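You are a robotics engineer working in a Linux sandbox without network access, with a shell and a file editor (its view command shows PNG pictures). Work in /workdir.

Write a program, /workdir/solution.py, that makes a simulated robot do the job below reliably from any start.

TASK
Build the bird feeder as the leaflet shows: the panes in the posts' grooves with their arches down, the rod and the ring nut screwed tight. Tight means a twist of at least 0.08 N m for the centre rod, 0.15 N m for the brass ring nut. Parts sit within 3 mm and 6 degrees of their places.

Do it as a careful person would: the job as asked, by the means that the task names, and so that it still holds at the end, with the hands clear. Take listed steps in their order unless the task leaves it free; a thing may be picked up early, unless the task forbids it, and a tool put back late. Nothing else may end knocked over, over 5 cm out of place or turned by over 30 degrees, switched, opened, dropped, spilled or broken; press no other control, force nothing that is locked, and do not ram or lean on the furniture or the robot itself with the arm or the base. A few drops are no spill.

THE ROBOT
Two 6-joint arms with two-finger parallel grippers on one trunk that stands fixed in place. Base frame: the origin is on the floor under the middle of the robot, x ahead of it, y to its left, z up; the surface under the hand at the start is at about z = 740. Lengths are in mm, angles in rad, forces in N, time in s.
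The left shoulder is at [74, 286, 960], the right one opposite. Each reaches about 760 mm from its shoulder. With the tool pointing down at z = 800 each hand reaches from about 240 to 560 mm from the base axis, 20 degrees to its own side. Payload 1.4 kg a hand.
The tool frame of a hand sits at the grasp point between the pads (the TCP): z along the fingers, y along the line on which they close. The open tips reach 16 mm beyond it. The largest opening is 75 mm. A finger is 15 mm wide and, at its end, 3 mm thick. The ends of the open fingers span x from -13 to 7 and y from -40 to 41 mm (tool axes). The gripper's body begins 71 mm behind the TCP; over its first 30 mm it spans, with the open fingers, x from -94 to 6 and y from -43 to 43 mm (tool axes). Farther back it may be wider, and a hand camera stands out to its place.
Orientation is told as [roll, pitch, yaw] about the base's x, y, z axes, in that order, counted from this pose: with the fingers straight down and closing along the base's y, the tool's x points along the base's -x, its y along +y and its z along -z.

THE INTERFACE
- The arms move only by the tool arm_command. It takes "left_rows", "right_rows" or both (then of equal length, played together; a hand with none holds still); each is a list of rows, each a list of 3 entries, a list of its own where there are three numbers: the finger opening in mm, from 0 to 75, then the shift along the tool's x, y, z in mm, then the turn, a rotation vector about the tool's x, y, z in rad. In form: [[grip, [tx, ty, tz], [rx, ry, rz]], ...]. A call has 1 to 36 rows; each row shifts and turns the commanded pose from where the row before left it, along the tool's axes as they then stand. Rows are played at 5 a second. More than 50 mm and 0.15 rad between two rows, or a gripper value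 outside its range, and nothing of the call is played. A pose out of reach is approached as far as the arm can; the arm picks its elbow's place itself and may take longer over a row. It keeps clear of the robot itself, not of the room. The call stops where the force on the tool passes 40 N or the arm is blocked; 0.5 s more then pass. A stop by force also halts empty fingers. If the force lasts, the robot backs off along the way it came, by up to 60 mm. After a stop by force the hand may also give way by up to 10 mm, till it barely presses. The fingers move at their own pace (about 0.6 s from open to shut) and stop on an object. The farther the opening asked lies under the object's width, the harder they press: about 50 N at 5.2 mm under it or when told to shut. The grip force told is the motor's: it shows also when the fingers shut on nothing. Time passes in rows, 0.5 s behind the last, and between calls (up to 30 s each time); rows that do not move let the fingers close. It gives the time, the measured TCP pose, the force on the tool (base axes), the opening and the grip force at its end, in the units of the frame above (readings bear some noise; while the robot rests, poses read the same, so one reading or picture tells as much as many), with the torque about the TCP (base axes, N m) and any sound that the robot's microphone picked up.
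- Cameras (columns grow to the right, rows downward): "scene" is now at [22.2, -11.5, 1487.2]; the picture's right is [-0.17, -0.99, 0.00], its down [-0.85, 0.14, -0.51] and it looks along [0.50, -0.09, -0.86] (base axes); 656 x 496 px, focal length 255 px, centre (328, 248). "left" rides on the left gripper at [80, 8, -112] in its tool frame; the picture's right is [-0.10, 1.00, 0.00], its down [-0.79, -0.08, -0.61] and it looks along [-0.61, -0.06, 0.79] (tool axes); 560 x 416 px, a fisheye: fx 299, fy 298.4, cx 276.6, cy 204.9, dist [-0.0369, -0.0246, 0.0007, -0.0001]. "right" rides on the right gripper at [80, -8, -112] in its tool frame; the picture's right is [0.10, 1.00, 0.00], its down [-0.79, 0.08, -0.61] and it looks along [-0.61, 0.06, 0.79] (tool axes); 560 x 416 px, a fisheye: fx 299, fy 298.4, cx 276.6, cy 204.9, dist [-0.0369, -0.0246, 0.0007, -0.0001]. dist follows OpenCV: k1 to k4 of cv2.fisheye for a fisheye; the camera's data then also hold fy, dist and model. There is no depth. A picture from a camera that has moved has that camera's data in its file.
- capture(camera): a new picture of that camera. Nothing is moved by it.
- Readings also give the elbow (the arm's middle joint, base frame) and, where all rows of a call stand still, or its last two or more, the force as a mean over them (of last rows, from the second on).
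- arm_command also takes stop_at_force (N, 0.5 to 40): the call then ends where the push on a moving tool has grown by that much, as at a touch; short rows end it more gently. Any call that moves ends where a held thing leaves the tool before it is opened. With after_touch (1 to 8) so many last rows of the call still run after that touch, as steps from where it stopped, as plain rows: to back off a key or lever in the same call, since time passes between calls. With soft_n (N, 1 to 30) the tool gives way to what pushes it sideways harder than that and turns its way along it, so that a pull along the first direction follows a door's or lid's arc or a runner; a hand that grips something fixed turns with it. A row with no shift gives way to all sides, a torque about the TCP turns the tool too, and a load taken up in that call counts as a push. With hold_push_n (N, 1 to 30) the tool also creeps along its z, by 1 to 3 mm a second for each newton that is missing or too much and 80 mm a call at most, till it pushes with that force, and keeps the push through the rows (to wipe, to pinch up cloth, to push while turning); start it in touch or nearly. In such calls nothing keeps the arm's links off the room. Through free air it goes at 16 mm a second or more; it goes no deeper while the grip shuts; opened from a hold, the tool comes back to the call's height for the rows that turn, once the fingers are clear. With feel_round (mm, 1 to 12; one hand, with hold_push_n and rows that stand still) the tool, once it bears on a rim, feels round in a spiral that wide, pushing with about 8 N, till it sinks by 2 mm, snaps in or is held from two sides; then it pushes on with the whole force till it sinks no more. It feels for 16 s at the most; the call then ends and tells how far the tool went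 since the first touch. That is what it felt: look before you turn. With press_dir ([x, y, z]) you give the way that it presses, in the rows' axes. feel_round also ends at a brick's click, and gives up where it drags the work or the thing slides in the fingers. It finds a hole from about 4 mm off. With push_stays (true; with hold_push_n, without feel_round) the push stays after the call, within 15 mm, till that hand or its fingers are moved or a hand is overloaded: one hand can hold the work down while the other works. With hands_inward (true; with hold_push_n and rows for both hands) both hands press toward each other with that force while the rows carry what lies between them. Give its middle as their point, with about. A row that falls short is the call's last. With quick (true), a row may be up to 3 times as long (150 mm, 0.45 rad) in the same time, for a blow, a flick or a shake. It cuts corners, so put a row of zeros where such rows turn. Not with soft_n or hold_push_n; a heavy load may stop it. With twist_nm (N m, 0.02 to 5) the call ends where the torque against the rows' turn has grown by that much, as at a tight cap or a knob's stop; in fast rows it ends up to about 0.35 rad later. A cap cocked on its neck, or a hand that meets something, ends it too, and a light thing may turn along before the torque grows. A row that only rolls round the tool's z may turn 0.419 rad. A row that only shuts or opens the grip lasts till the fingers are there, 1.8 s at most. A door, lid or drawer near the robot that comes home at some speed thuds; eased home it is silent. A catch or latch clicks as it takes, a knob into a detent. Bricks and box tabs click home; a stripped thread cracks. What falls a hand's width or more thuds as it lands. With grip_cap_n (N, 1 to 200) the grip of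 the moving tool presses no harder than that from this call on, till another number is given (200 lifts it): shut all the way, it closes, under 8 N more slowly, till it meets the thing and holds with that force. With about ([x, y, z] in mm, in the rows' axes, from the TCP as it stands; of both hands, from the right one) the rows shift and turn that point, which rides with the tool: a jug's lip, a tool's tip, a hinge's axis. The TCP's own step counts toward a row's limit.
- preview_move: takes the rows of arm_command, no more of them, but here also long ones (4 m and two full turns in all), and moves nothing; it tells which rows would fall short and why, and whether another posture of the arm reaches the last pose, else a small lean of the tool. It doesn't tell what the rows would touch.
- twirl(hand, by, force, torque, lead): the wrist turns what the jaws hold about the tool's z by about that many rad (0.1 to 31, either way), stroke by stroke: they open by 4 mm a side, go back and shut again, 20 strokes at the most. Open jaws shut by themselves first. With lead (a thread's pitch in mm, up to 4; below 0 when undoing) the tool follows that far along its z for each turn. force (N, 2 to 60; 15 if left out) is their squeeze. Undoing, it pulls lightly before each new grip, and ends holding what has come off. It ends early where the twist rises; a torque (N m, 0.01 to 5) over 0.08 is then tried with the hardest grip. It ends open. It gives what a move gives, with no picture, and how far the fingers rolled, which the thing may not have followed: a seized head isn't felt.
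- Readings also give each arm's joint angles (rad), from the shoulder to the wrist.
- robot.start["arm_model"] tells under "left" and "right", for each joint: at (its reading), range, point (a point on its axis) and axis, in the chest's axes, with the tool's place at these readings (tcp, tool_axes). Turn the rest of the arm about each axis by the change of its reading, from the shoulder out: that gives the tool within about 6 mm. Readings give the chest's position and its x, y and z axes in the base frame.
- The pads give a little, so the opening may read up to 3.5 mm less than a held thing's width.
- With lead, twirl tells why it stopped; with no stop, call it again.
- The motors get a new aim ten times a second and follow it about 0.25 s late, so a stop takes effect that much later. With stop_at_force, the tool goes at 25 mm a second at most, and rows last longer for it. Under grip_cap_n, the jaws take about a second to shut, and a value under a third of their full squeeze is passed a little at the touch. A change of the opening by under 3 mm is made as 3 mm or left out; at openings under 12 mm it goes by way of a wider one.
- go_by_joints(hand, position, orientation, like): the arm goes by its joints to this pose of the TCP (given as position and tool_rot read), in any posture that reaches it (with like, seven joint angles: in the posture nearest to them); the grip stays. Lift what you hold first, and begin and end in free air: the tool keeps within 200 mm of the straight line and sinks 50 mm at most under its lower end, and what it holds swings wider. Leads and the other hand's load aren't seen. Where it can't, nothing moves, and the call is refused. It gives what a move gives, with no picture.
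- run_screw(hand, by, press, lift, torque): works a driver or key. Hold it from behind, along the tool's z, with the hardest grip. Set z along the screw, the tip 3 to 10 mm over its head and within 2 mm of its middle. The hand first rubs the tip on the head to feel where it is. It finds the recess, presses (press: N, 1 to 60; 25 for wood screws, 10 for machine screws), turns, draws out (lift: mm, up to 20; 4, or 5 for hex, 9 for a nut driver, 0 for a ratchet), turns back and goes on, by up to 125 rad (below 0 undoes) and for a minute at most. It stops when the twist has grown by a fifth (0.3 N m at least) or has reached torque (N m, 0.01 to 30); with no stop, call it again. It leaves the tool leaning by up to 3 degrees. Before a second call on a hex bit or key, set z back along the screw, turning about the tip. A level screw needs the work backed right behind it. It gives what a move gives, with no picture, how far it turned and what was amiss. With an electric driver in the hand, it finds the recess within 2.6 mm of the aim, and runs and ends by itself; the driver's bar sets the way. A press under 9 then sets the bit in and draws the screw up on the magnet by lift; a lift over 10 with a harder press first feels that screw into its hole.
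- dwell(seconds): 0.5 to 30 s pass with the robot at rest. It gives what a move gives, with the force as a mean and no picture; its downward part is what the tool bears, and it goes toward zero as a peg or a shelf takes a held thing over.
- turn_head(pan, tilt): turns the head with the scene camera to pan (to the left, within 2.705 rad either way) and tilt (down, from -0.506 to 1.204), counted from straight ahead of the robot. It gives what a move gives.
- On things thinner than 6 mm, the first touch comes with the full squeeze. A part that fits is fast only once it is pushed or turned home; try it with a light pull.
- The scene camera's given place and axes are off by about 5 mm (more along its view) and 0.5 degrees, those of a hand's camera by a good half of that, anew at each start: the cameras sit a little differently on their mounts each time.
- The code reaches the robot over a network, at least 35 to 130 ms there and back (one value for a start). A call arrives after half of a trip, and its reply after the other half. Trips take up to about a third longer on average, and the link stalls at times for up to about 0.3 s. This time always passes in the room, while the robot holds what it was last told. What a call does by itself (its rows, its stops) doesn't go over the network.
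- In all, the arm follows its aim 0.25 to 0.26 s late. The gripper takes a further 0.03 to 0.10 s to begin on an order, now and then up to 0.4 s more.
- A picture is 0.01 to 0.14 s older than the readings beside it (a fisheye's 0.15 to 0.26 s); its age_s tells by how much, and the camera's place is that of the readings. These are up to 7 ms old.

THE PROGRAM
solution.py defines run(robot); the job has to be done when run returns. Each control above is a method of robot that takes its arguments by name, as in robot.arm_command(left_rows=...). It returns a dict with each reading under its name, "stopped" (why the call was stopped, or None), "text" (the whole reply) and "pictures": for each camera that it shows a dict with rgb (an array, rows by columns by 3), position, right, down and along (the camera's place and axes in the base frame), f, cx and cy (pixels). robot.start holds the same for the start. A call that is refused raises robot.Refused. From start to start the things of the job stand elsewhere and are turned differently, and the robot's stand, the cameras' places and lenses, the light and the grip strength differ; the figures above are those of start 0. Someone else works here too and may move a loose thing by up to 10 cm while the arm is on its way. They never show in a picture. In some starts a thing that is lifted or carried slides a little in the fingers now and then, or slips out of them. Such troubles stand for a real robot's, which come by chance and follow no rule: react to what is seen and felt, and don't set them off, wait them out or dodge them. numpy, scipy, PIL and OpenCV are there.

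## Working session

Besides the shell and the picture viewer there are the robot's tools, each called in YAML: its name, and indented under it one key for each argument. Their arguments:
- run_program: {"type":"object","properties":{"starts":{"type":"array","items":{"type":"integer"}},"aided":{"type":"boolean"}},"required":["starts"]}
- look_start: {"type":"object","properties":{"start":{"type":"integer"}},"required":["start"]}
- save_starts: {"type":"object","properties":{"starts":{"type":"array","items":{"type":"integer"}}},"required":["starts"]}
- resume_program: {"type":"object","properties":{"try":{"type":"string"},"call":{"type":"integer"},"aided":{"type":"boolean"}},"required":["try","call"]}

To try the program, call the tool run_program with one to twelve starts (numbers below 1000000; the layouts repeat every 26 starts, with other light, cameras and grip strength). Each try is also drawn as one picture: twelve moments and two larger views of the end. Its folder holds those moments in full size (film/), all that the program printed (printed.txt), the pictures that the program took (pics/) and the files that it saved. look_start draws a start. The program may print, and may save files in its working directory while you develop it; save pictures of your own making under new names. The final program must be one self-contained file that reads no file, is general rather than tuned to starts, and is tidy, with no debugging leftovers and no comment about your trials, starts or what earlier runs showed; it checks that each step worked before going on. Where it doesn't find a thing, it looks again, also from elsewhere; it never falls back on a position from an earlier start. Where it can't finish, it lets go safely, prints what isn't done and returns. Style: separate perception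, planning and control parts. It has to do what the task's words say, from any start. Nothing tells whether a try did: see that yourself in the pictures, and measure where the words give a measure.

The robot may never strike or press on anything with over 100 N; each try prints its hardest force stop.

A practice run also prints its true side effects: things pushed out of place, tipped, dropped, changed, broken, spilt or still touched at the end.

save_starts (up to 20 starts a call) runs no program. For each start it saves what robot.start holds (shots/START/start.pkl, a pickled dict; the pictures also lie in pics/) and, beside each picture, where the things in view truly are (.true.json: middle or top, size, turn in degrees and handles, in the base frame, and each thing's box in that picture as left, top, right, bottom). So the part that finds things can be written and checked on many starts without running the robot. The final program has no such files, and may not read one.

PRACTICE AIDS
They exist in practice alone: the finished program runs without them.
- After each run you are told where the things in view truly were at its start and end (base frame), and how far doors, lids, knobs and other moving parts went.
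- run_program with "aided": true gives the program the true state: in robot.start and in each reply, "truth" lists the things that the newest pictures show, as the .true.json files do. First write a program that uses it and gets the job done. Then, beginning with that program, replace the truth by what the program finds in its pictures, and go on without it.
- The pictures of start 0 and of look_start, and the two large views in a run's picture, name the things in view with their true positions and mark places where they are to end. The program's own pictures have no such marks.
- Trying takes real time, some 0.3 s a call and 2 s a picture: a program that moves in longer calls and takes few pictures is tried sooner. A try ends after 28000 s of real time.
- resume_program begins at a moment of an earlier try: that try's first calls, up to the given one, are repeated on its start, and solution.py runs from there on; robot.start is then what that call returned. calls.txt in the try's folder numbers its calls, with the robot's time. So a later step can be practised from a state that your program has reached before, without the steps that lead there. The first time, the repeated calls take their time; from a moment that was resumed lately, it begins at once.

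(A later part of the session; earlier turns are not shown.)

```bash
cd /workdir; cat src/f_world.py src/i_route.py
```

```text
class Thing(Node):
    """A part or a holder. It has to be lifted by depth to come free; seat is its place once it is built in.

    One that is astray may lie in any pose; one that is started has been turned onto its thread.
    """

    def __init__(self, kind, t, parent=None, depth=0.0):
        super().__init__(t, parent, kind.shape, kind.name)
        self.kind, self.depth, self.seat, self.astray, self.started = kind, depth, None, False, False

    def middle(self):
        return carry(self.world(), self.shape.middle)


class World:
    """The robot and the things as far as they are known, and how pictures improve on that."""

    SLACK = vec(0.15, 0.15, 0.15, 0.001, 0.001, 0.001)
    PLAY = vec(0.6, 0.6, 0.6, 0.0025, 0.0025, 0.0025)
    SLIP = vec(7, 0.3, 7, 0.02, 0.2, 0.02)
    NUDGE = vec(4, 4, 0.5, 0, 0, 0.03)
    ASTRAY = vec(10, 10, 10, 0.04, 0.04, 0.04)

    def __init__(self, start):
        self.estimate, self.things, self.zones, self.sides = Estimate(), [], [], None
        self.refuted, self.knocks = [], []
        self.left, self.right = self.arms = [Arm(name, start) for name in ("left", "right")]
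        self.plate = Node(pose(), None, plate_shape(), "plate")
        self.head = Node(camera_pose(start["pictures"]["scene"]))
        self.head_camera = Node(pose(), self.head)
        self.estimate.doubt(self.head_camera, (5, 5, 8, 0.009, 0.009, 0.009))
        for arm in self.arms:
            self.doubt_links(arm)
            self.estimate.doubt(arm.tool, self.PLAY)
            self.estimate.doubt(arm.camera, (2.2, 2.2, 2.2, 0.004, 0.004, 0.004))
            view = self.view(arm.name, start["pictures"][arm.name])
            for finger in arm.fingers:
                self.measure(view, finger)

    def doubt_links(self, arm, share=1.0):
        for i, (link, axis) in enumerate(zip(arm.links, arm.axes)):
            turns = (0.003 if i else 0.013) + 0.03 * np.abs(axis)
            self.estimate.doubt(link, share * np.r_[(0.5, 0.5, 0.5) if i else (6, 4, 2), turns])

    def read(self, reply):
        for arm in self.arms:
            before = arm.q
            arm.read(reply)
            moved = np.abs(arm.q - before).max()
            if moved > 0.003:
                self.estimate.fade(arm.tool, arm.nominal[6], 0.85 * math.exp(-moved / 0.4), self.PLAY)
            if arm.held and arm.gap < 0.45 * arm.pinch:
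                self.lose(arm.held)

    def view(self, name, picture):
        if name == "scene":
            self.head.t = camera_pose(picture)
            return View(picture, self.head_camera)
        return View(picture, (self.left if name == "left" else self.right).camera)

    def other(self, arm):
        return self.left if arm is self.right else self.right

    def holder(self, thing):
        return next((arm for arm in self.arms if arm.held is thing), None)

    def of_kind(self, *kinds):
        return [thing for thing in self.things if thing.kind in kinds]

    @property
    def base(self):
        return self.of_kind(BASE)[0]

    def lay(self, thing, t, spread, twist):
        """Takes a thing to lie at pose t, give or take a level shift and a turn round the upright."""
        thing.t, thing.parent, thing.depth = t, None, 0.0
        level = pose(thing.shape.middle, t[:3, :3].T)
        self.estimate.doubt(thing, (spread, spread, 0.1, 0.001, 0.001, twist), True, level)
        if t[2, 2] < 0.9:
            self.estimate.doubt(thing, (0.3, 0.3, 0.3, 0.03, 0.01, 0.03), axes=pose(thing.shape.middle))

    def lose(self, thing):
        """Takes a thing to have fallen straight down till it met something."""
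        for arm in self.arms:
            arm.held = None if arm.held is thing else arm.held
        falls = moved_by(thing.world(), np.outer(np.arange(0, thing.middle()[2] - TABLE + 8, 4), -Z))
        gaps = still_room(self, [thing]).gaps_over_table(thing.shape, falls)
        self.lay(thing, falls[np.argmax(gaps < -2)], 40.0, 1.0)
        thing.astray = True
        self.knocks.append(thing.middle())

    def forget(self, thing):
        self.things.remove(thing)
        self.refuted.append((thing.kind, thing.middle()))

    def stand(self, thing, holder, t, depth, lean=0.02):
        """Takes a thing to stand in a holder, with some play; a post stands upright on its shoulder."""
        thing.t, thing.parent, thing.depth = t, holder, depth
        lean, twist = (0.002, 0.06) if thing.kind is POST and holder.kind is BASE else (lean, 0.03)
        self.estimate.doubt(thing, (0.7, 0.7, 0.4, lean, lean, twist), True)

    def grasped(self, hold, thing):
        """Takes in that a hand has shut on a thing: the pads have centred it and turned it square to them."""
        self.estimate.rehang(thing, hold.arm.tool)
        slip = offset(hold.grasp, inv(thing.t)) * (1, 0, 1, 0, 1, 0)
        thing.t = inv(hold.grasp @ step(slip))
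        self.estimate.doubt(thing, (1.2, 0.6, 1.2, 0.02, 0.04, 0.03), True, inv(thing.t))
        hold.arm.held, hold.arm.pinch, thing.started = thing, hold.arm.gap, False

    def free_seats(self, kind):
        return [seat for seat in SEATS[kind] if not any(thing.seat is seat for thing in self.things)]

    def misfit(self, thing, seat):
        """How far the middle of a thing is from where it belongs in a seat, and how far it leans."""
        t = inv(seat) @ relative(thing, self.base)
        return carry(t, thing.shape.middle) - thing.shape.middle, angle_between(t[:3, 2], Z)

    def sits(self, thing, seat):
        way, lean = self.misfit(thing, seat)
        return norm(way) < 2.7 and lean < 0.09 and thing.kind.apart(self.base.world() @ seat, thing.world())[1] < 0.3

    def unsure(self, node, reference=None):
        """How far a node may be from where it is thought to be."""
        return math.sqrt(np.linalg.eigvalsh(self.estimate.spread(node, reference)[:3, :3])[-1])

    def solids(self):
        return self.things + [self.plate] + self.left.body + self.right.body

    def blinds(self):
        """All that may hide a thing from a camera."""
        return [node for node in self.solids() if node.name != "camera"]

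    def try_fit(self, view, thing, extra=0.0, start=None):
        """Fits a thing in a view, within what is known of it and an extra covariance: gives a Sighting.

        With start, a pose at which it already lies on its edges, there is no wide search.
        """
        others = self.blinds()
        before = self.estimate.spread(thing, view.node) + np.diag(self.SLACK ** 2) + extra
        belief = Belief(thing, before)
        reach, twist = pixel_doubt(view, thing, before)
        if start is not None:
            thing.t, reach = start, 0
        elif reach > 4:
            turns = np.linspace(-twist, twist, 2 * int(twist / 0.03) + 1) if twist > 0.03 else (0.0,)
            slide_into_place(view, thing, belief, others, min(round(reach), 36), turns)
        trace = fit(view, thing, belief, others, (7, 5, 3, 2) if reach > 8 else (4, 3, 2))
        shares, t, change = (trace.share(), trace.fair_share()), thing.t, offset(belief.mean, thing.t)
        thing.t = belief.mean
        return Sighting(len(trace.points), *shares, change @ belief.weight @ change, reach, t,
                        (thing, view.node, before, change, belief.covariance))

    def rival(self, view, thing, poses):
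        """Which of some other poses of a thing suits a view best: by how much better than its own, and as fitted."""
        t, sightings = thing.t, []
        for each in [t, *poses]:
            thing.t = each
            sightings.append(self.try_fit(view, thing, np.diag(self.SLACK ** 2) * 20, each))
        thing.t = t
        best = max(sightings[1:], key=worth)
        return (worth(best) - worth(sightings[0])) * (best.share > 0.5), best.t

    def measure(self, view, thing, least=0.5, wider=None, axes=None, start=None):
        """Improves the estimate by a thing's edges in a view; tells whether the thing was seen.

        With wider, a spread along and round its axes or those of a pose in its frame, it may have moved unnoticed.
        """
        seen = self.try_fit(view, thing, start=start)
        if wider is not None and seen.count > 20 and (seen.fair < 0.65 or seen.surprise > 20):
            root = (np.eye(6) if axes is None else adjoint(axes)) * wider
            moved = self.try_fit(view, thing, root @ root.T)
            better = moved.fair > seen.fair + (-0.03 if seen.surprise > 20 else 0.2)
            if better and moved.count >= 25 and moved.share > max(least, 0.5) and moved.surprise < 30:
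                self.estimate.doubt(thing, wider, axes=axes)
                seen = moved
        if seen.share < least or seen.surprise > 40:
            return False
        self.estimate.learn(*seen.result)
        return True

    def measure_held(self, view, thing):
        """Measures a thing that may have turned in the fingers, or slid down between them."""
        if self.try_fit(view, thing).fair < 0.72:
            down = unit(thing.parent.world()[2, :3] * (-1, 0, -1))
            gain, t = self.rival(view, thing, moved_by(thing.t, np.outer(range(3, 22, 3), down)))
            if gain > (16 if thing.kind is ROD else 12):
                thing.t = t
                self.estimate.doubt(thing, 0.3 * self.SLIP, axes=inv(t))
        return self.measure(view, thing, 0.4, self.SLIP, inv(thing.t))

    def take_bearings(self, view, arm):
        """Corrects an arm's errors by the firm things that its camera shows; gives those."""
        marks = self.of_kind(BASE)
        if marks and not self.measure(view, marks[0], wider=self.NUDGE):
            seen = self.try_fit(view, marks[0], np.diag(self.ASTRAY ** 2))
            if seen.count > 150 and seen.share > 0.75:
                self.doubt_links(arm, 0.5)
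                self.estimate.doubt(marks[0], self.NUDGE)
            if seen.count <= 150 or seen.share <= 0.75 or not self.measure(view, marks[0]):
                marks = []
        marks += [thing for thing in self.of_kind(FRAME, ROOF) if thing.seat is not None and self.measure(view, thing, 0.6)]
        for holder in sorted(self.of_kind(PERCH_BLOCK, *STOCK), key=lambda thing: -len(thing.shape.edges)):
            seen = self.try_fit(view, holder)
            plain = seen.share > 0.6 if seen.reach < 8 else seen.share > 0.8 and (seen.count > 90 or marks)
            if plain and seen.surprise < 25:
                self.estimate.learn(*seen.result)
                marks.append(holder)
        return marks


Sighting = collections.namedtuple("Sighting", "count share fair surprise reach t result")


def worth(sighting):
    """How much a fit speaks for a pose, counted in edge points."""
    return 50 * sighting.fair + sighting.share * (sighting.count + 6) - sighting.count / 2


def pixel_doubt(view, thing, covariance):
    """How far, in pixels, a thing may show from where it is expected, and how far turned."""
    t, middle = thing.world(), thing.shape.middle
    sight = carry(inv(t), view.eye()) - middle
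    moves = adjoint(pose(-middle))
    covariance = moves @ covariance @ moves.T
    across = np.eye(3) - np.outer(unit(sight), unit(sight))
    slide = math.sqrt(np.linalg.eigvalsh(across @ covariance[:3, :3] @ across)[-1])
    twist = math.sqrt(unit(sight) @ covariance[3:, 3:] @ unit(sight))
    return 3 * slide * view.focal[0] / norm(sight), min(3 * twist, 0.3)


# ======================================================================================================================
# Planning: clearance, routes and places to look from
# ======================================================================================================================

class Trouble(Exception):
    """Something did not go as planned; the step has to be thought out anew."""


class Room:
    """The obstacles as they stand at one moment, over the table."""

    FAR = 25.0

    def __init__(self, nodes):
        self.nodes = nodes
        self.backs = inv_all(np.array([node.world() for node in nodes]))
        self.lows = np.array([node.shape.low for node in nodes])[:, None]
        self.highs = np.array([node.shape.high for node in nodes])[:, None]

    def gaps(self, shape, poses):
        """How far a shape keeps from the obstacles at each of some poses, up to FAR."""
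        middles = poses[:, :3, :3] @ shape.middle + poses[:, :3, 3]
        local = middles @ self.backs[:, :3, :3].transpose(0, 2, 1) + self.backs[:, None, :3, 3]
        near = np.linalg.norm(local - np.clip(local, self.lows, self.highs), axis=-1) < shape.radius + self.FAR
        least, beads = np.full(len(poses), self.FAR), shape.beads
        for m in np.flatnonzero(near.any(1)):
            rows = np.flatnonzero(near[m] & (least > -3))
            t = self.backs[m] @ poses[rows]
            points = beads[:, :3] @ t[:, :3, :3].transpose(0, 2, 1) + t[:, None, :3, 3]
            reach = self.FAR + beads[:, 3].max()
            row, bead = np.nonzero(((points > self.lows[m] - reach) & (points < self.highs[m] + reach)).all(-1))
            if len(row):
                np.minimum.at(least, rows[row], self.nodes[m].shape.distance(points[row, bead]) - beads[bead, 3])
        return least

    def gaps_over_table(self, shape, poses):
        heights = (poses[:, 2, :3] @ shape.corners.T).min(1) + poses[:, 2, 3] - TABLE
        return np.minimum(heights - 1, self.gaps(shape, poses))

    def clearance(self, arm, postures, gap, load=None):
        """How far an arm keeps from everything in each posture; load is a held shape and its pose in the tool."""
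        frames = arm.frames(postures)
        tool = frames[6]
        hand = hand_parts(arm, tool, gap) + ([(load[0], tool @ load[1])] if load else [])
        limbs = [(arm.joints[i].shape, frames[i]) for i in (1, 2, 3)]
        least = np.min([self.gaps_over_table(shape, poses) for shape, poses in hand + limbs], 0)
        upper_arm, back = Room([Node(pose(), None, arm.joints[1].shape)]), inv_all(frames[1])
        return np.min([least] + [upper_arm.gaps(shape, back @ poses) for shape, poses in hand], 0)


def hand_parts(arm, tools, gap):
    """The shapes of a hand and their poses, for an array of tool poses and one opening or one for each."""
    parts = [(arm.tool.shape, tools), (arm.case.shape, tools)]
    for finger, side in zip(arm.fingers, (1, -1)):
        poses = tools.copy()
        poses[:, :3, 3] += side * np.reshape(gap, (-1, 1)) / 2 * tools[:, :3, 1]
        parts.append((finger.shape, poses))
    return parts


def room_for(world, arm, without=()):
    """What an arm has to keep clear of."""
    nodes = world.solids() + world.zones
    return Room([n for n in nodes if not n.hangs_on(arm.links[0]) and not any(n is other for other in without)])


def load_of(arm):
    return arm.held and (arm.held.shape, arm.held.t)


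def travel(a, b):
    """A measure, in mm, of the way between postures."""
    return np.linalg.norm((a - b) * (380, 380, 380, 300, 300, 280), axis=-1)


def folded(arm, heading):
    """A posture with the hand drawn in, high up and pointing down."""
    return vec(-arm.side * heading, 0.0, 1.55, 1.35, PI / 2, 0.0)


def via_postures(arm, ends, rng):
    """Postures that may lead round obstacles between two others."""
    postures = []
    for q in ends:
        t = arm.forward(q)
        inward = unit((arm.foot - t[:3, 3]) * (1, 1, 0))
        ways = [Z, Z + 0.8 * inward, -t[:3, 2], inward + 0.3 * Z]
        poses = moved_by(t, [way * length for way in ways for length in (35, 90, 170)])
        raised, room = arm.inverse(poses, 2)
        postures += list(raised[room > 0.02]) + [folded(arm, -arm.side * q[0])]
        postures += [q - vec(0, back, 0, 0, 0, 0) for back in (0.2, 0.45)]
    blend = ends[0] + rng.uniform(-0.1, 1.1, (24, 1)) * (ends[1] - ends[0])
    postures += list(blend + rng.normal((0, -0.35, 0, 0, 0, 0), (0.2, 0.2, 0.3, 0.3, 0.25, 0.4), (24, 6)))
    postures = np.array(postures)
    return postures[arm.room(postures) > 0.02]


def way_out(room, arm, q, gap, load):
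    """A short, straight path from a posture to where there is more room, and the clearance along it."""
    t, paths = arm.forward(q), []
    for way in (Z, -t[:3, 2], Z + 0.6 * unit((arm.foot - t[:3, 3]) * (1, 1, 0))):
        postures = np.vstack([q, arm.inverse(moved_by(t, np.outer(np.arange(8, 130, 8), unit(way))), 3)[0]])
        clear, smooth = room.clearance(arm, postures, gap, load), np.r_[True, travel(postures[1:], postures[:-1]) < 60]
        good = smooth & (clear > min(clear[0] - 1.5, 8)) & (arm.room(postures) >= min(arm.room(q), 0.02))
        worth = np.where(np.logical_and.accumulate(good), np.minimum(clear, 19) - 0.15 * np.arange(len(clear)), -np.inf)
        paths.append((worth.max(), postures[:worth.argmax() + 1], clear[:worth.argmax() + 1]))
    return max(paths, key=first)[1:]


def plan_route(room, arm, start, goal, gap, load):
    """A clear route from one posture to another: legs, each a dense path of postures and the clearance along it."""

    def leg(a, b, margin, ends):
        postures = np.linspace(a, b, int(travel(a, b) / 14) + 2)
        clear = room.clearance(arm, postures, gap, load)
        needed = np.minimum(margin, np.min([at - 1.5 + 0.008 * margin * travel(postures, q) for q, at in ends], 0))
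        return (postures, clear) if (clear >= needed).all() else None

    direct = leg(start, goal, 18, zip((start, goal), room.clearance(arm, np.array([start, goal]), gap, load)))
    if direct:
        return [direct]
    out, back = (way_out(room, arm, q, gap, load) for q in (start, goal))
    ends = [(postures[-1], clear[-1]) for postures, clear in (out, back)]
    for seed, margin in enumerate((18, 10, 4, 2)):
        vias = via_postures(arm, [q for q, _ in ends], np.random.default_rng(seed))
        nodes = np.vstack([q for q, _ in ends] + [vias[room.clearance(arm, vias, gap, load) > margin / 2]])
        costs, legs = travel(nodes[:, None], nodes) + 100, {}
        while len(legs) < 60 + 30 * seed:
            total, before = dijkstra(costs, indices=1, return_predecessors=True)
            if total[0] > 1e5:
                break
            chain = [0]
            while chain[-1] != 1:
                chain.append(before[chain[-1]])
            for a, b in zip(chain, chain[1:]):
                if (a, b) not in legs:
                    legs[a, b] = leg(nodes[a], nodes[b], margin, ends)
                if legs[a, b] is None:
                    costs[a, b] = costs[b, a] = 1e6
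                    break
            else:
                route = [out] + [legs[pair] for pair in zip(chain, chain[1:])] + [(back[0][::-1], back[1][::-1])]
                return [each for each in route if len(each[0]) > 1]
    raise Trouble("no clear way for the %s arm" % arm.name)


def paced(arm, postures, top):
    """The postures, a row apart, that run along a dense path from rest to rest, at up to top mm a row."""
    tools = arm.forward(postures, nominal=True)
    turns = np.linalg.norm(np.diff(tools[:, :3, :3], axis=0), axis=(1, 2)) / math.sqrt(2)
    way = np.r_[0, np.cumsum(np.maximum(np.linalg.norm(np.diff(tools[:, :3, 3], axis=0), axis=1), 330 * turns) + 1e-6)]
    s = np.linspace(0, way[-1], 200)
    top = np.interp(s, way, np.broadcast_to(top, way.shape))
    speed = np.sqrt((top[None] ** 2 + 30 * np.abs(s[:, None] - s)).min(1))
    speed = np.minimum(speed, np.sqrt(30 * np.minimum(s, way[-1] - s) + 25))
    time = np.r_[0, np.cumsum(np.diff(s) * 2 / (speed[1:] + speed[:-1]))]
    at = np.interp(np.linspace(0, time[-1], int(time[-1]) + 2)[1:], time, s)
    return np.stack([np.interp(at, way, column) for column in postures.T], 1)


def straight(arm, a, b):
    """The dense path of postures that takes the tool straight from pose a to pose b."""
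    way = offset(a, b)
    count = int(max(norm(way[:3]) / 8, norm(way[3:]) / 0.04)) + 2
    postures, room = arm.inverse([a @ step(way * share) for share in np.linspace(0, 1, count)])
    if room[1:].min() < -0.01:
        raise Trouble("out of the %s arm's reach" % arm.name)
    return postures


def first_clear(order, check, batch=24, most=400):
    """The first of some candidates, given by their indices, that passes a check made in batches; or None."""
    for begin in range(0, min(len(order), most), batch):
        chosen = order[begin:begin + batch]
        passed = check(chosen)
        if passed.any():
            return chosen[passed.argmax()]
    return None


def plan_look(world, arm, point, distance, rng, wish=None, ignoring=(), also=()):
    """A posture from which the hand's camera sees a point, ignoring some things that may hide it.

    wish gives the cost of postures and lines of sight; also lists further nodes to keep clear of.
    """
    count = 1000
    heading = math.atan2(*(point - arm.foot)[1::-1])
    yaws, leans, rolls = rng.uniform((-1.7, -0.35, -0.7), (1.7, 1.0, 0.7), (count, 3)).T
    turns = Rotation.from_euler("ZYX", np.c_[heading + yaws, -leans, rolls]).as_matrix() @ TOOL_DOWN
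    sight = turns @ arm.camera.t[:3, :3] @ unit(vec(0, -0.3, 1))
    distances = distance * (1 + rng.uniform(0, 1, (count, 1)) ** 2)
    eyes = point - sight * distances
    tools = np.tile(pose(), (count, 1, 1))
    tools[:, :3, :3], tools[:, :3, 3] = turns, eyes - turns @ arm.camera.t[:3, 3]
    postures, room = arm.inverse(tools, 2)
    cost = distances[:, 0] / distance + (wish(postures, sight) if wish else travel(postures, arm.q) / 800 + sight[:, 2])
    space = room_for(world, arm)
    blinds = [node for node in space.nodes if node.name != "zone" and not any(node is other for other in ignoring)]
    space = Room(space.nodes + list(also))

    def check(chosen):
        clear = space.clearance(arm, postures[chosen], 75, load_of(arm)) > 20
        for node in blinds:
            back = inv(node.world())
            near = carry(back, point + (eyes[chosen] - point) * 0.1)
            if in_front(node.shape, carry(back, point), carry(back, eyes[chosen])):
                clear &= [not node.shape.hides(a, b[None])[0] for a, b in zip(near, carry(back, eyes[chosen]))]
        return clear

    order = np.flatnonzero(room > 0.08)
    best = first_clear(order[np.argsort(cost[order])], check)
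    if best is None:
        raise Trouble("no place to look from for the %s arm" % arm.name)
    return postures[best]
```

```bash
cd /workdir; cat src/c_things.py src/k_site.py
```

```text
# Each part's origin is the middle of the face that it sits on when it is built in; z is up.
FLOOR, RIM, RECESS, BASE_STUD = 25.0, 39.0, 10.0, 10.0
POST_LENGTH, TENON, POST_AT = 100.0, 10.0, 45.0
ROD_LENGTH, ROD_STUD = 161.0, 25.0
FRAME_HEIGHT, ROOF_HEIGHT, ROOF_PLUG, WASHER_HEIGHT, PIN = 12.0, 53.5, 8.0, 9.5, 11.0
EAVE = FLOOR + POST_LENGTH + FRAME_HEIGHT
RIDGE, SHOULDER, TIP = EAVE + ROOF_HEIGHT, FLOOR + ROD_LENGTH, FLOOR + ROD_LENGTH + ROD_STUD
UPRIGHT, LYING = 0.0, PI / 2
SKIMMING = 17.0
SIDES = (-1, 1)
CORNERS = tuple(itertools.product(SIDES, SIDES))


def base_shape():
    s = Shape("wood", 14)
    s.box((-120, -90, 0), (120, 90, FLOOR))
    s.cone(pose(), FLOOR, 3, FLOOR + BASE_STUD, 3, None)
    for k in SIDES:
        s.box((-120, k * 76, FLOOR), (120, k * 90, RIM))
        s.box((k * 106, -90, FLOOR), (k * 120, 90, RIM))
        s.bore(shift(k * 82, 0, FLOOR), 18.8, 1.0)
    for k, m in CORNERS:
        s.bore(shift(k * 113, m * 35, RIM), 3.5, 1.0)
        s.bore(shift(k * 35, m * 83, RIM), 3.5, 1.0)
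        s.mortise(k * POST_AT, m * POST_AT, FLOOR, 4.7, 1.0)
    s.square(0, 0, RIM, 120, 90, pitch=7.7)
    s.square(0, 0, RIM, 106, 76, True, pitch=7.7)
    return s.done()


def holder_shape(long, wide, high, holes=(), bore=0.0, chamfer=0.0):
    """A wooden holder that is screwed to the table."""
    s = Shape("wood")
    s.box((-long, -wide, 0), (long, wide, high))
    s.square(0, 0, high, long, wide, pitch=5.1)
    for x, y in holes:
        s.bore(shift(x, y, high), bore, chamfer)
    return s.done()


def rod_shape(radius=6.85, length=ROD_LENGTH):
    s = Shape("steel", 5)
    s.cone(pose(), 0, radius, length, radius, ANY, (False, True))
    s.cone(pose(), length, 2.8, length + ROD_STUD, 2.8, ANY, (False, True))
    return s.done()


def cone_shape():
    s = Shape("yellow")
    s.cone(pose(), 0, 31.3, 24, 13, ends=(True, False))
    s.cone(pose(), 24, 13, 37.7, 13, ends=(False, True))
    s.bore(shift(0, 0, 37.7), 7.6)
    return s.done()


def cup_shape(radius=17.4, high=33.6, inner=15.3):
    s = Shape("blue")
    s.cone(pose(), 0, radius, high, radius)
    s.bore(shift(0, 0, high), inner)
    return s.done()


def post_shape(half=7.85):
    """A post; its grooves face along +x and +y, and widen at the top."""
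    s = Shape("red", 5)
    s.box((-half, -half, 0), (half, half, POST_LENGTH), SKIN, 3.1)
    s.box((-3.9, -3.9, 0.7 - TENON), (3.9, 3.9, 0), SKIN, 2.3)
    s.box((-3.9, -3.9, POST_LENGTH), (3.9, 3.9, POST_LENGTH + TENON - 0.7), SKIN, 2.3)
    for (d, e), k in itertools.product(((X, Y), (Y, X)), SIDES):
        for wide, low, high, pitch in ((2.2, 0.5, 88, 5.3), (3.25, 91, 100, 2.3)):
            s.line(half * d + wide * k * e + low * Z, half * d + wide * k * e + high * Z, d, -k * e, LIT, pitch)
    return s.done()


def pane_shape(half=40.0, high=98.0, arch=17.0):
    s = Shape("glass", 6)
    s.box((-half, -1.5, arch), (half, 1.5, high))
    outline = [vec(-half, 0, 0), vec(-half, 0, high), vec(half, 0, high), vec(half, 0, 0)]
    outline += [arch * vec(math.cos(a), 0, math.sin(a)) for a in np.linspace(0, PI, 7)]
    for k in SIDES:
        s.box((k * arch, -1.5, 0), (k * half, 1.5, arch))
        for a, b in zip(outline, outline[1:] + outline[:1]):
            s.line(a + 1.5 * k * Y, b + 1.5 * k * Y, cross(b - a, Y), k * Y, SKIN, 3.1)
    return s.done()


def frame_shape():
    s = Shape("wood")
    for k in SIDES:
        s.box((-58, k * 30, 0), (58, k * 58, FRAME_HEIGHT))
        s.box((k * 30, -58, 0), (k * 58, 58, FRAME_HEIGHT))
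    s.edges_of_box((-58, -58, 0), (58, 58, FRAME_HEIGHT), SKIN, 8.3)
    s.square(0, 0, FRAME_HEIGHT, 58, 58, pitch=6.1)
    s.square(0, 0, FRAME_HEIGHT, 30, 30, True, 5.1)
    for k, m in CORNERS:
        s.mortise(k * POST_AT, m * POST_AT, FRAME_HEIGHT, 4.7, 0.9)
    return s.done()


def perch_shape(half=49.0, radius=6.0, high=20.0, leg=5.15):
    s = Shape("green", 5)
    s.cone(pose(Z * high, rot(Y * PI / 2)), -half, radius, half, radius)
    for k in SIDES:
        s.cone(shift(k * 35, 0, 0), 0, leg, high - radius, leg, ends=(True, False))
        s.cone(shift(k * 35, 0, 0), -PIN, 3, 0, 3, None)
    return s.done()


def roof_shape():
    s = Shape("green", 12)
    rings = [[(k * r, m * r, z) for k, m in ((1, 1), (-1, 1), (-1, -1), (1, -1))]
             for r, z in ((80, 0), (80, 3.5), (12, 38.7))]
    s.solid(np.vstack(rings))
    s.box((-29, -29, -ROOF_PLUG), (29, 29, 0))
    slopes = [rot(Z * i * PI / 2) @ vec(35.2, 0, 68) for i in range(5)]
    for i in range(4):
        s.line(rings[0][i - 1], rings[0][i], -Z, slopes[i] * (1, 1, 0), SKIN, 5.1)
        s.line(rings[1][i - 1], rings[1][i], slopes[i], slopes[i] * (1, 1, 0), SKIN, 5.1)
        s.line(rings[1][i], rings[2][i], slopes[i], slopes[i + 1], SKIN, 5.1)
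    s.grain = 5
    s.cone(pose(), 38.7, 13.75, ROOF_HEIGHT, 13.75, ANY, (False, True))
    s.bore(shift(0, 0, ROOF_HEIGHT), 7.8)
    return s.done()


def washer_shape(radius=16.8, high=WASHER_HEIGHT):
    s = Shape("copper", 5)
    s.cone(pose(), 0, radius, high, radius)
    s.bore(shift(0, 0, high), 3.5)
    return s.done()


def nut_shape(radius=12.4, high=17.6, middle=31.0, ring=11.0, wire=2.2):
    """The ring nut; its ring lies in the plane y = 0."""
    s = Shape("brass", 5)
    s.cone(pose(), 0, radius, high, radius)
    s.bore(turn(X * PI), 3.2)
    centres = [vec(ring * math.sin(a), 0, middle + ring * math.cos(a)) for a in np.arange(13) * PI / 6]
    for a, b in zip(centres, centres[1:]):
        s.cone(pose(a, rotation_onto(Z, b - a)), 0, wire, norm(b - a), wire, ends=(False, False))
    return s.done()


def joined_shape(shape, poses):
    """The solids of several like things as one shape."""
    s = Shape(shape.colour)
    for t, (_, corners, _) in itertools.product(poses, shape.solids):
        s.solid(carry(t, corners))
    return s.done()


def zone_shape(low, high):
    s = Shape("dark")
    s.box(low, high)
    return s.done()


def spins(count):
    return np.array([turn(Z * a) for a in np.linspace(0, 2 * PI, count, endpoint=False)])


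def from_above(height):
    return pose(Z * height, TOOL_DOWN) @ shift(2, 0, 0)


# How a thing is turned: with which grasp, and to which twist (N m).
Thread = collections.namedtuple("Thread", "grasp width twist")


class Kind:
    """What is known of a sort of thing beforehand: its shape, how it may lie, and how it may be gripped.

    folds tells in how many steps round its z it looks the same (0: in any). A rest is a pose in which it stays on the
    table, and the turn after which that looks the same; the first is the usual one. The twins are the turns, end over
    end and in so many rolls round its z, after which its outline is much the same.
    """

    def __init__(self, name, shape, folds, squeeze=200.0, rests=(UPRIGHT,), rolls=1):
        self.name, self.shape, self.folds, self.squeeze = name, shape, folds, squeeze
        self.spins = self.seat_spins = spins(folds or 24)
        self.twins = turned_by(spins(rolls)[:, None], np.outer((0, PI), X), shape.middle).reshape(-1, 4, 4)
        self.rests = [(self.resting(turn(X * tip)), 2 * PI if tip else folds and 2 * PI / folds) for tip in rests]
        self.stances = np.array([t @ twin for t in [pose()] + [rest for rest, _ in self.rests] for twin in self.twins])
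        self.widths = self.costs = self.shallow = self.presses = np.zeros(0)
        self.grasps, self.thread = np.zeros((0, 4, 4)), None

    def fits(self, catches, play, span=0.0, mate=None, entry=0.0, fall=0.0):
        """How it goes in: straight down from the height entry, onto things of the kind mate, till the height fall.

        It may catch at the heights in catches, unless its points at span from its axis are within play (x, y).
        It is lined up at the height hover, where it is still free to move.
        """
        self.catches, self.play, self.span, self.mate = catches, vec(*play), span, mate
        self.entry, self.fall = max(entry, *catches), fall
        self.hover = self.entry if mate is not None and mate.thread else catches[0]

    def screws(self, lead_in, thread):
        """Its thread takes hold once it has gone on by lead_in."""
        self.thread, self.seat_spins = thread, spins(24)
        self.fall = self.entry - lead_in

    def apart(self, a, b):
        """How far its middle lies apart in two poses, and how far it is turned, its symmetry aside."""
        angles = [norm(offset(a, b @ spin)[3:]) for spin in self.spins] if self.folds else [angle_between(a[:3, 2], b[:3, 2])]
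        return norm(carry(a - b, self.shape.middle)), min(angles)

    def settled(self, t):
        """A pose turned round the middle into the nearest of the stances that it may have on a level face."""
        ups = self.stances[:, 2, :3]
        return turned_by(t, rotvec(rotation_onto(ups[(ups @ t[2, :3]).argmax()], t[2, :3])), self.shape.middle)

    def resting(self, t):
        return shift(0, 0, -carry(t, self.shape.corners)[:, 2].min()) @ t

    def pinch(self, point, closing, way, width, depth, tilts, cost=0.0):
        """Adds grasps: the pads close on a point that lies so deep beyond the TCP.

        The way in is tilted round the closing line, and the fingertips never reach farther than without a tilt.
        At the depth SKIMMING their foremost part is set over the point, and then goes on till it meets what that lies on.
        """
        way = np.asarray(way, float)
        for tilt in tilts:
            along = rot(np.multiply(closing, tilt)) @ way
            tool = pose(point, np.c_[cross(closing, along), closing, along]) @ shift(3 - 0.4 * depth, 0, -depth)
            tips = carry(tool, FINGERTIP) - point
            excess = max((tips @ way).max() - (FINGERTIP[0][2] - depth), 0) * way
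            if depth == SKIMMING:
                excess += cross(way, cross(np.average(tips, 0, np.exp(tips @ way / 1.5)), way))
            self.grasps = np.concatenate([self.grasps, [pose(-excess) @ tool]])
            self.widths, self.costs = np.r_[self.widths, width], np.r_[self.costs, cost + 0.3 * min(abs(tilt), 1)]
            self.shallow = np.r_[self.shallow, max(depth - 11.5, 0)]
            self.presses = np.r_[self.presses, 4.5 * (depth == SKIMMING)]


def fan(most, pitch=0.2):
    return np.arange(-most, most + 1e-6, pitch)


BASE = Kind("base", base_shape(), 2)
for along, sign in itertools.product((-55, 0, 55), SIDES):
    BASE.pinch((along, 83, 34), sign * Y, -Z, 14, 10, fan(0.9, 0.3), abs(along) / 150)
    BASE.pinch((113, 0.6 * along, 34), sign * X, -Z, 14, 10, fan(0.9, 0.3), 0.2 + abs(along) / 150)

ROD = Kind("rod", rod_shape(), 0, rests=[LYING])
ROD.fits([BASE_STUD], (0.6, 0.6))
ROD.screws(5.0, Thread(from_above(148), 14, 0.08))
for height, extra in ((146, 0), (115, 0.1), (80, 0.2), (40, 0.6)):
    ROD.pinch((0, 0, height), X, -Z, 14, 2 if height > 100 else 12, fan(1.6), extra)
ROD.costs += 1.5 * np.arccos(-ROD.grasps[:, 2, 2])

CONE = Kind("cone", cone_shape(), 0, rests=[UPRIGHT, 2.03])
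CONE.fits([ROD_LENGTH], (1.0, 1.0), mate=ROD, entry=ROD_LENGTH + ROD_STUD, fall=15.0)
CONE.pinch((0, 0, 31), X, -Z, 26, 10, fan(1.5, 0.15))
CONE.pinch((0, 0, 33), X, -Z, 26, 12.5, fan(1.2, 0.15), 0.8)
CONE.pinch((0, 0, 31), X, unit(-Y + 0.3 * Z), 26, 10, fan(0.6), 0.8)
CONE.pinch((0, 0, 1), X, Z, 61, 8, fan(0.6), 1.5)

CUP = Kind("cup", cup_shape(), 0, squeeze=20.0, rests=[UPRIGHT, LYING])
CUP.fits([RECESS], (0.8, 0.8))
CUP.pinch((0, 0, 25), X, -Z, 36, 8, fan(1.6))
CUP.pinch((0, 0, 29), X, -Z, 36, 12.5, fan(1.2, 0.15), 0.8)
CUP.pinch((0, 0, 8), X, Z, 36, 8, fan(1.6), 0.8)

POST = Kind("post", post_shape(), 1, rests=[LYING], rolls=4)
POST.fits([TENON], (0.8, 0.8), 6)
for closing, (height, extra) in itertools.product((X, Y, -X, -Y), ((84, 0), (50, 0.3))):
    POST.pinch((0, 0, height), closing, -Z, 16, 2 if height > 60 else 9, fan(1.6), extra)
for closing in (X, Y, -X, -Y):
    POST.pinch((0, 0, 16), closing, Z, 16, 2, fan(1.5, 0.3), 0.5)
    for height, side in itertools.product((4, 20, 35, 50, 65, 80, 96), SIDES):
        POST.pinch((0, 0, height), closing, side * cross(closing, Z), 16, 11.5, fan(0.9, 0.3), 0.8 + (abs(height - 50) > 40))

PANE = Kind("pane", pane_shape(), 2, rests=[LYING])
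PANE.fits([POST_LENGTH], (0.9, 0.5), 39, POST, POST_LENGTH + TENON, 1.0)
for across in range(-24, 25, 4):
    PANE.pinch((across, 0, 89), Y, -Z, 3, 11, fan(1.05, 0.15), abs(across) / 100)
for across, height in itertools.product((-28, 28), (25, 45, 60, 75)):
    PANE.pinch((across, 0, height), Y, -np.sign(across) * X, 3, 6, fan(1.2), 0.5)
for across, side in itertools.product((-28, 28), SIDES):
    PANE.pinch((across, 0, 9), side * Y, Z, 3, 9, fan(1.2), 0.8)
    for tilts, extra in ((np.linspace(-0.9, 0, 7), 2.0), (vec(0.15), 3.0)):  # Fingers that point into the arch ride up it.
        PANE.pinch((across, 0, 2), X, side * Y, 24, 10, side * tilts, extra)
        PANE.pinch((across, 0, 3.5), X, side * Y, 24, SKIMMING, side * tilts, extra + 0.5)

FRAME = Kind("frame", frame_shape(), 4)
FRAME.fits([TENON], (0.9, 0.9), 45, POST, TIP - FLOOR - POST_LENGTH)
for along, sign in itertools.product((-15, 0, 15), SIDES):
    FRAME.pinch((44, along, 7.5), sign * X, -Z, 28, 12, fan(0.9, 0.15), abs(along) / 150)
    FRAME.pinch((48, along, 6), sign * Z, -X, 12, 8, fan(0.9, 0.3), 1.0)

PERCH = Kind("perch", perch_shape(), 2, rests=[LYING - 0.04])
PERCH.fits([PIN], (0.6, 0.7), 35)
for along, angle in itertools.product((-17, 0, 17), np.radians((-45, -30, -18, 0, 18, 30, 45))):
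    PERCH.pinch((along, 0, 20), rot(X * angle) @ Y, rot(X * angle) @ -Z, 12, 10, fan(0.8), abs(along) / 100)
for side, roll in itertools.product(SIDES, (-0.15, 0, 0.15)):
    for along in (-45, -17, 0, 17, 45):
        PERCH.pinch((along, 0, 20), rot(X * roll) @ Z * side, rot(X * roll) @ -Y * side, 12, 13.5 + 8 * abs(roll),
                    fan(0.96, 0.16), abs(along) / 100 + 2 * abs(roll))
    for along in (-17, 17):
        PERCH.pinch((along, 0, 20), rot(X * 3 * roll) @ Z * side, rot(X * 3 * roll) @ -Y * side, 12, 8, fan(0.9, 0.3), 0.2)
    for along, (height, width) in itertools.product((-35, 35), ((4, 10.3), (-7, 6))):
        for closing in (X, -X):
            PERCH.pinch((along, 0, height), rot(Z * roll) @ closing, rot(Z * roll) @ -Y * side, width, 13.5 + 8 * abs(roll),
                        fan(0.96, 0.16), 0.6 + 2 * abs(roll) + (height < 0))

ROOF = Kind("roof", roof_shape(), 4)
ROOF.fits([SHOULDER + ROOF_PLUG - EAVE, ROOF_PLUG], (1.0, 1.0), 30, ROD, TIP + ROOF_PLUG - EAVE)
for angle in np.radians((0, 22.5, 45, 67.5)):
    ROOF.pinch((0, 0, 47), rot(Z * angle) @ X, -Z, 28, 11, fan(0.8))
ROOF.pinch((0, 0, -4), X, Z, 58, 13.5, fan(0.9, 0.15), 1.0)

WASHER = Kind("washer", washer_shape(), 0)
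WASHER.fits([TIP - RIDGE], (0.5, 0.5), mate=ROD)
WASHER.pinch((0, 0, 6.5), X, -Z, 34, 12.5, fan(0.8, 0.1))
WASHER.pinch((0, 0, 4.75), X, Y, 34, 10, fan(0.6), 1.0)

NUT = Kind("nut", nut_shape(), 2, rests=[LYING, UPRIGHT])
NUT.fits([TIP - RIDGE - WASHER_HEIGHT], (0.5, 0.5), mate=ROD)
NUT.screws(5.0, Thread(from_above(22.5), 25, 0.15))
NUT.pinch((0, 0, 9), Y, -Z, 25, 10, fan(2.4))
NUT.pinch((0, 0, 33), Y, -Z, 4.4, 4, fan(1.6))
for roll in (-0.35, 0, 0.35):
    NUT.pinch((0, 0, 9), rot(Z * roll) @ X, -Z, 25, 10, fan(2.4), abs(roll))
    NUT.pinch((0, 0, 9), rot(Z * roll) @ X, rot(Z * roll) @ Y, 25, 12.5, fan(1.0), 0.5 + abs(roll))
for side in SIDES:
    NUT.pinch((0, 0, 22), side * Z, Y, 44, 13, fan(1.0), 1.5)

PERCH_BLOCK = Kind("perch block", holder_shape(85, 55, 17, itertools.product(43 * (np.arange(4) - 1.5), (-35, 35)),
                                               3.9, 0.6), 2)
POST_RACK = Kind("post rack", holder_shape(85.5, 17, 16), 2)
PANE_RACK = Kind("pane rack", holder_shape(75, 48, 28), 2)
ROD_BLOCK = Kind("rod block", holder_shape(22, 22, 43, [(0, 0)], 8.6), 4)

# What each holder holds, how deep, and where.
STOCK = {POST_RACK: (POST, TENON, [flat(46 * i - 69, 0, 16, PI / 2) for i in range(4)]),
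         PANE_RACK: (PANE, 24.0, [flat(40 * i - 60, 0, 4, PI / 2) for i in range(4)]),
         ROD_BLOCK: (ROD, 39.0, [shift(0, 0, 4)])}
PERCH_SLOTS = [flat(43 * (i - 1.5), 0, 17, PI / 2) for i in range(4)]

# The parts' places on the base, in the leaflet's order.
QUARTERS = [turn(Z * i * PI / 2) for i in range(4)]
SEATS = {ROD: [shift(0, 0, FLOOR)],
         CONE: [shift(0, 0, FLOOR)],
         CUP: [shift(k * 82, 0, FLOOR - RECESS) for k in SIDES],
         POST: [quarter @ shift(-POST_AT, -POST_AT, FLOOR) for quarter in QUARTERS],
         PANE: [quarter @ shift(0, POST_AT, FLOOR) for quarter in QUARTERS],
         FRAME: [shift(0, 0, FLOOR + POST_LENGTH)],
         PERCH: [quarter @ shift(0, 113 if i % 2 else 83, RIM) for i, quarter in enumerate(QUARTERS)],
         ROOF: [shift(0, 0, EAVE)],
         WASHER: [shift(0, 0, RIDGE)],
         NUT: [shift(0, 0, RIDGE + WASHER_HEIGHT)]}


# ======================================================================================================================
# Planning: the place to build at
# ======================================================================================================================

def fixed_room(world):
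    holders = world.of_kind(PERCH_BLOCK, *STOCK)
    return Room([thing for thing in world.things if any(map(thing.hangs_on, holders))] + world.zones + [world.plate])


def plan_site(world):
    """Where both arms reach all of the feeder: square to the robot, and as near to its middle as the holders allow."""
    quarters = round(yaw_of(world.base.t) / (PI / 2))
    sites = np.array([flat(336 if quarters % 2 else 322, y, TABLE, quarters * PI / 2) for y in range(0, 250, 5)])
    return sites[np.argmax(fixed_room(world).gaps(BASE.shape, sites) > 11)]


def sliding(a, b):
    """The poses that the base goes through from a to b."""
    way = offset(a, b)
    return np.array([between(a, b, share) for share in np.linspace(0, 1, int(norm(way[:3]) / 10 + abs(way[5]) * 15) + 2)])


def plan_slide(world, site):
    """The poses that the base goes through to a site, past the holders."""
    start, room, ways = world.base.t, fixed_room(world), []
    least = min(8, room.gaps(BASE.shape, start[None])[0] - 2)
    (x0, y0), (x1, y1) = start[:2, 3], site[:2, 3]
    for x, y, turned in itertools.product(np.linspace(x0, x1, 4), (y0, (y0 + y1) / 2, *(max(y0, y1) + vec(15, 35, 60))),
                                          (0.3, 1.0)):
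        via = flat(x, y, TABLE, yaw_of(start) + turned * wrap(yaw_of(site) - yaw_of(start)))
        ways.append(np.vstack([sliding(start, via), sliding(via, site)[1:]]))
    for way in [sliding(start, site)] + sorted(ways, key=len):
        if room.gaps(BASE.shape, way).min() > least:
            return way
    raise Trouble("no way for the base past the holders")


def swept_room(way):
    """The space that the base needs on its way and at its end."""
    around = zone_shape((-145, -115, 0), (145, 115, RIM))
    return Room([Node(t, None, BASE.shape) for t in way[::3]] + [Node(way[-1], None, around)])


def in_the_way(world, way):
    room, fixed = swept_room(way), fixed_room(world).nodes
    loose = [thing for thing in world.things if not thing.hangs_on(world.base) and thing not in fixed]
    now = Room([world.base])
    return [thing for thing in loose for t in [thing.world()[None]]
            if room.gaps(thing.shape, t)[0] < min(12, now.gaps(thing.shape, t)[0] - 2)]


def litter(world, wanted):
    """The other loose parts that lie on or against the feeder, or over a wanted one: the highest first."""
    feeder = Room([thing for thing in world.things if thing is world.base or thing.seat is not None])
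    above = Room([Node(t, None, wanted.shape) for t in moved_by(wanted.world(), np.outer((6, 15, 30), Z))])
    loose = [thing for thing in world.of_kind(*SEATS)
             if thing is not wanted and thing.seat is None and not thing.started and not world.holder(thing)]
    things = [thing for thing in loose for t in [thing.world()[None]]
              if feeder.gaps(thing.shape, t)[0] < 3 or above.gaps(thing.shape, t)[0] < -1.5]
    return sorted(things, key=lambda thing: -thing.middle()[2])


def plan_drag(world, way):
    """The hold on the base's rim that takes it farthest along a way, and through how many of its poses."""
    room, best = still_room(world, [world.base]), []
    grasps = all_grasps(BASE).reshape(-1, 4, 4)
    widths, along = np.tile(BASE.widths, 2), unit(way[-1, :3, 3] - way[0, :3, 3])
    lever = np.abs(cross((way[0] @ grasps)[:, :3, 3] - way[0, :3, 3], along)[:, 2])
    for arm in world.arms:
        costs = np.array([grasp_costs(arm, room, BASE, t, grasps, widths + TAKE_GAP, 0) for t in way[::2]])
        costs = np.maximum.accumulate(costs, 0)
        total = costs + np.tile(BASE.costs, 2) + lever / 60 + 6 * np.linspace(1, 0, len(costs))[:, None]
        if len(costs) > 1:
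            total[0] = np.inf
        reached, i = cheapest(total)
        count = len(way) if reached == len(costs) - 1 else 2 * reached + 1
        best.append((total[reached, i], Hold(arm, grasps[i], widths[i]), count))
    if not np.isfinite(min(best, key=first)[0]):
        raise Trouble("no hold on the base")
    return min(best, key=first)[1:]
```

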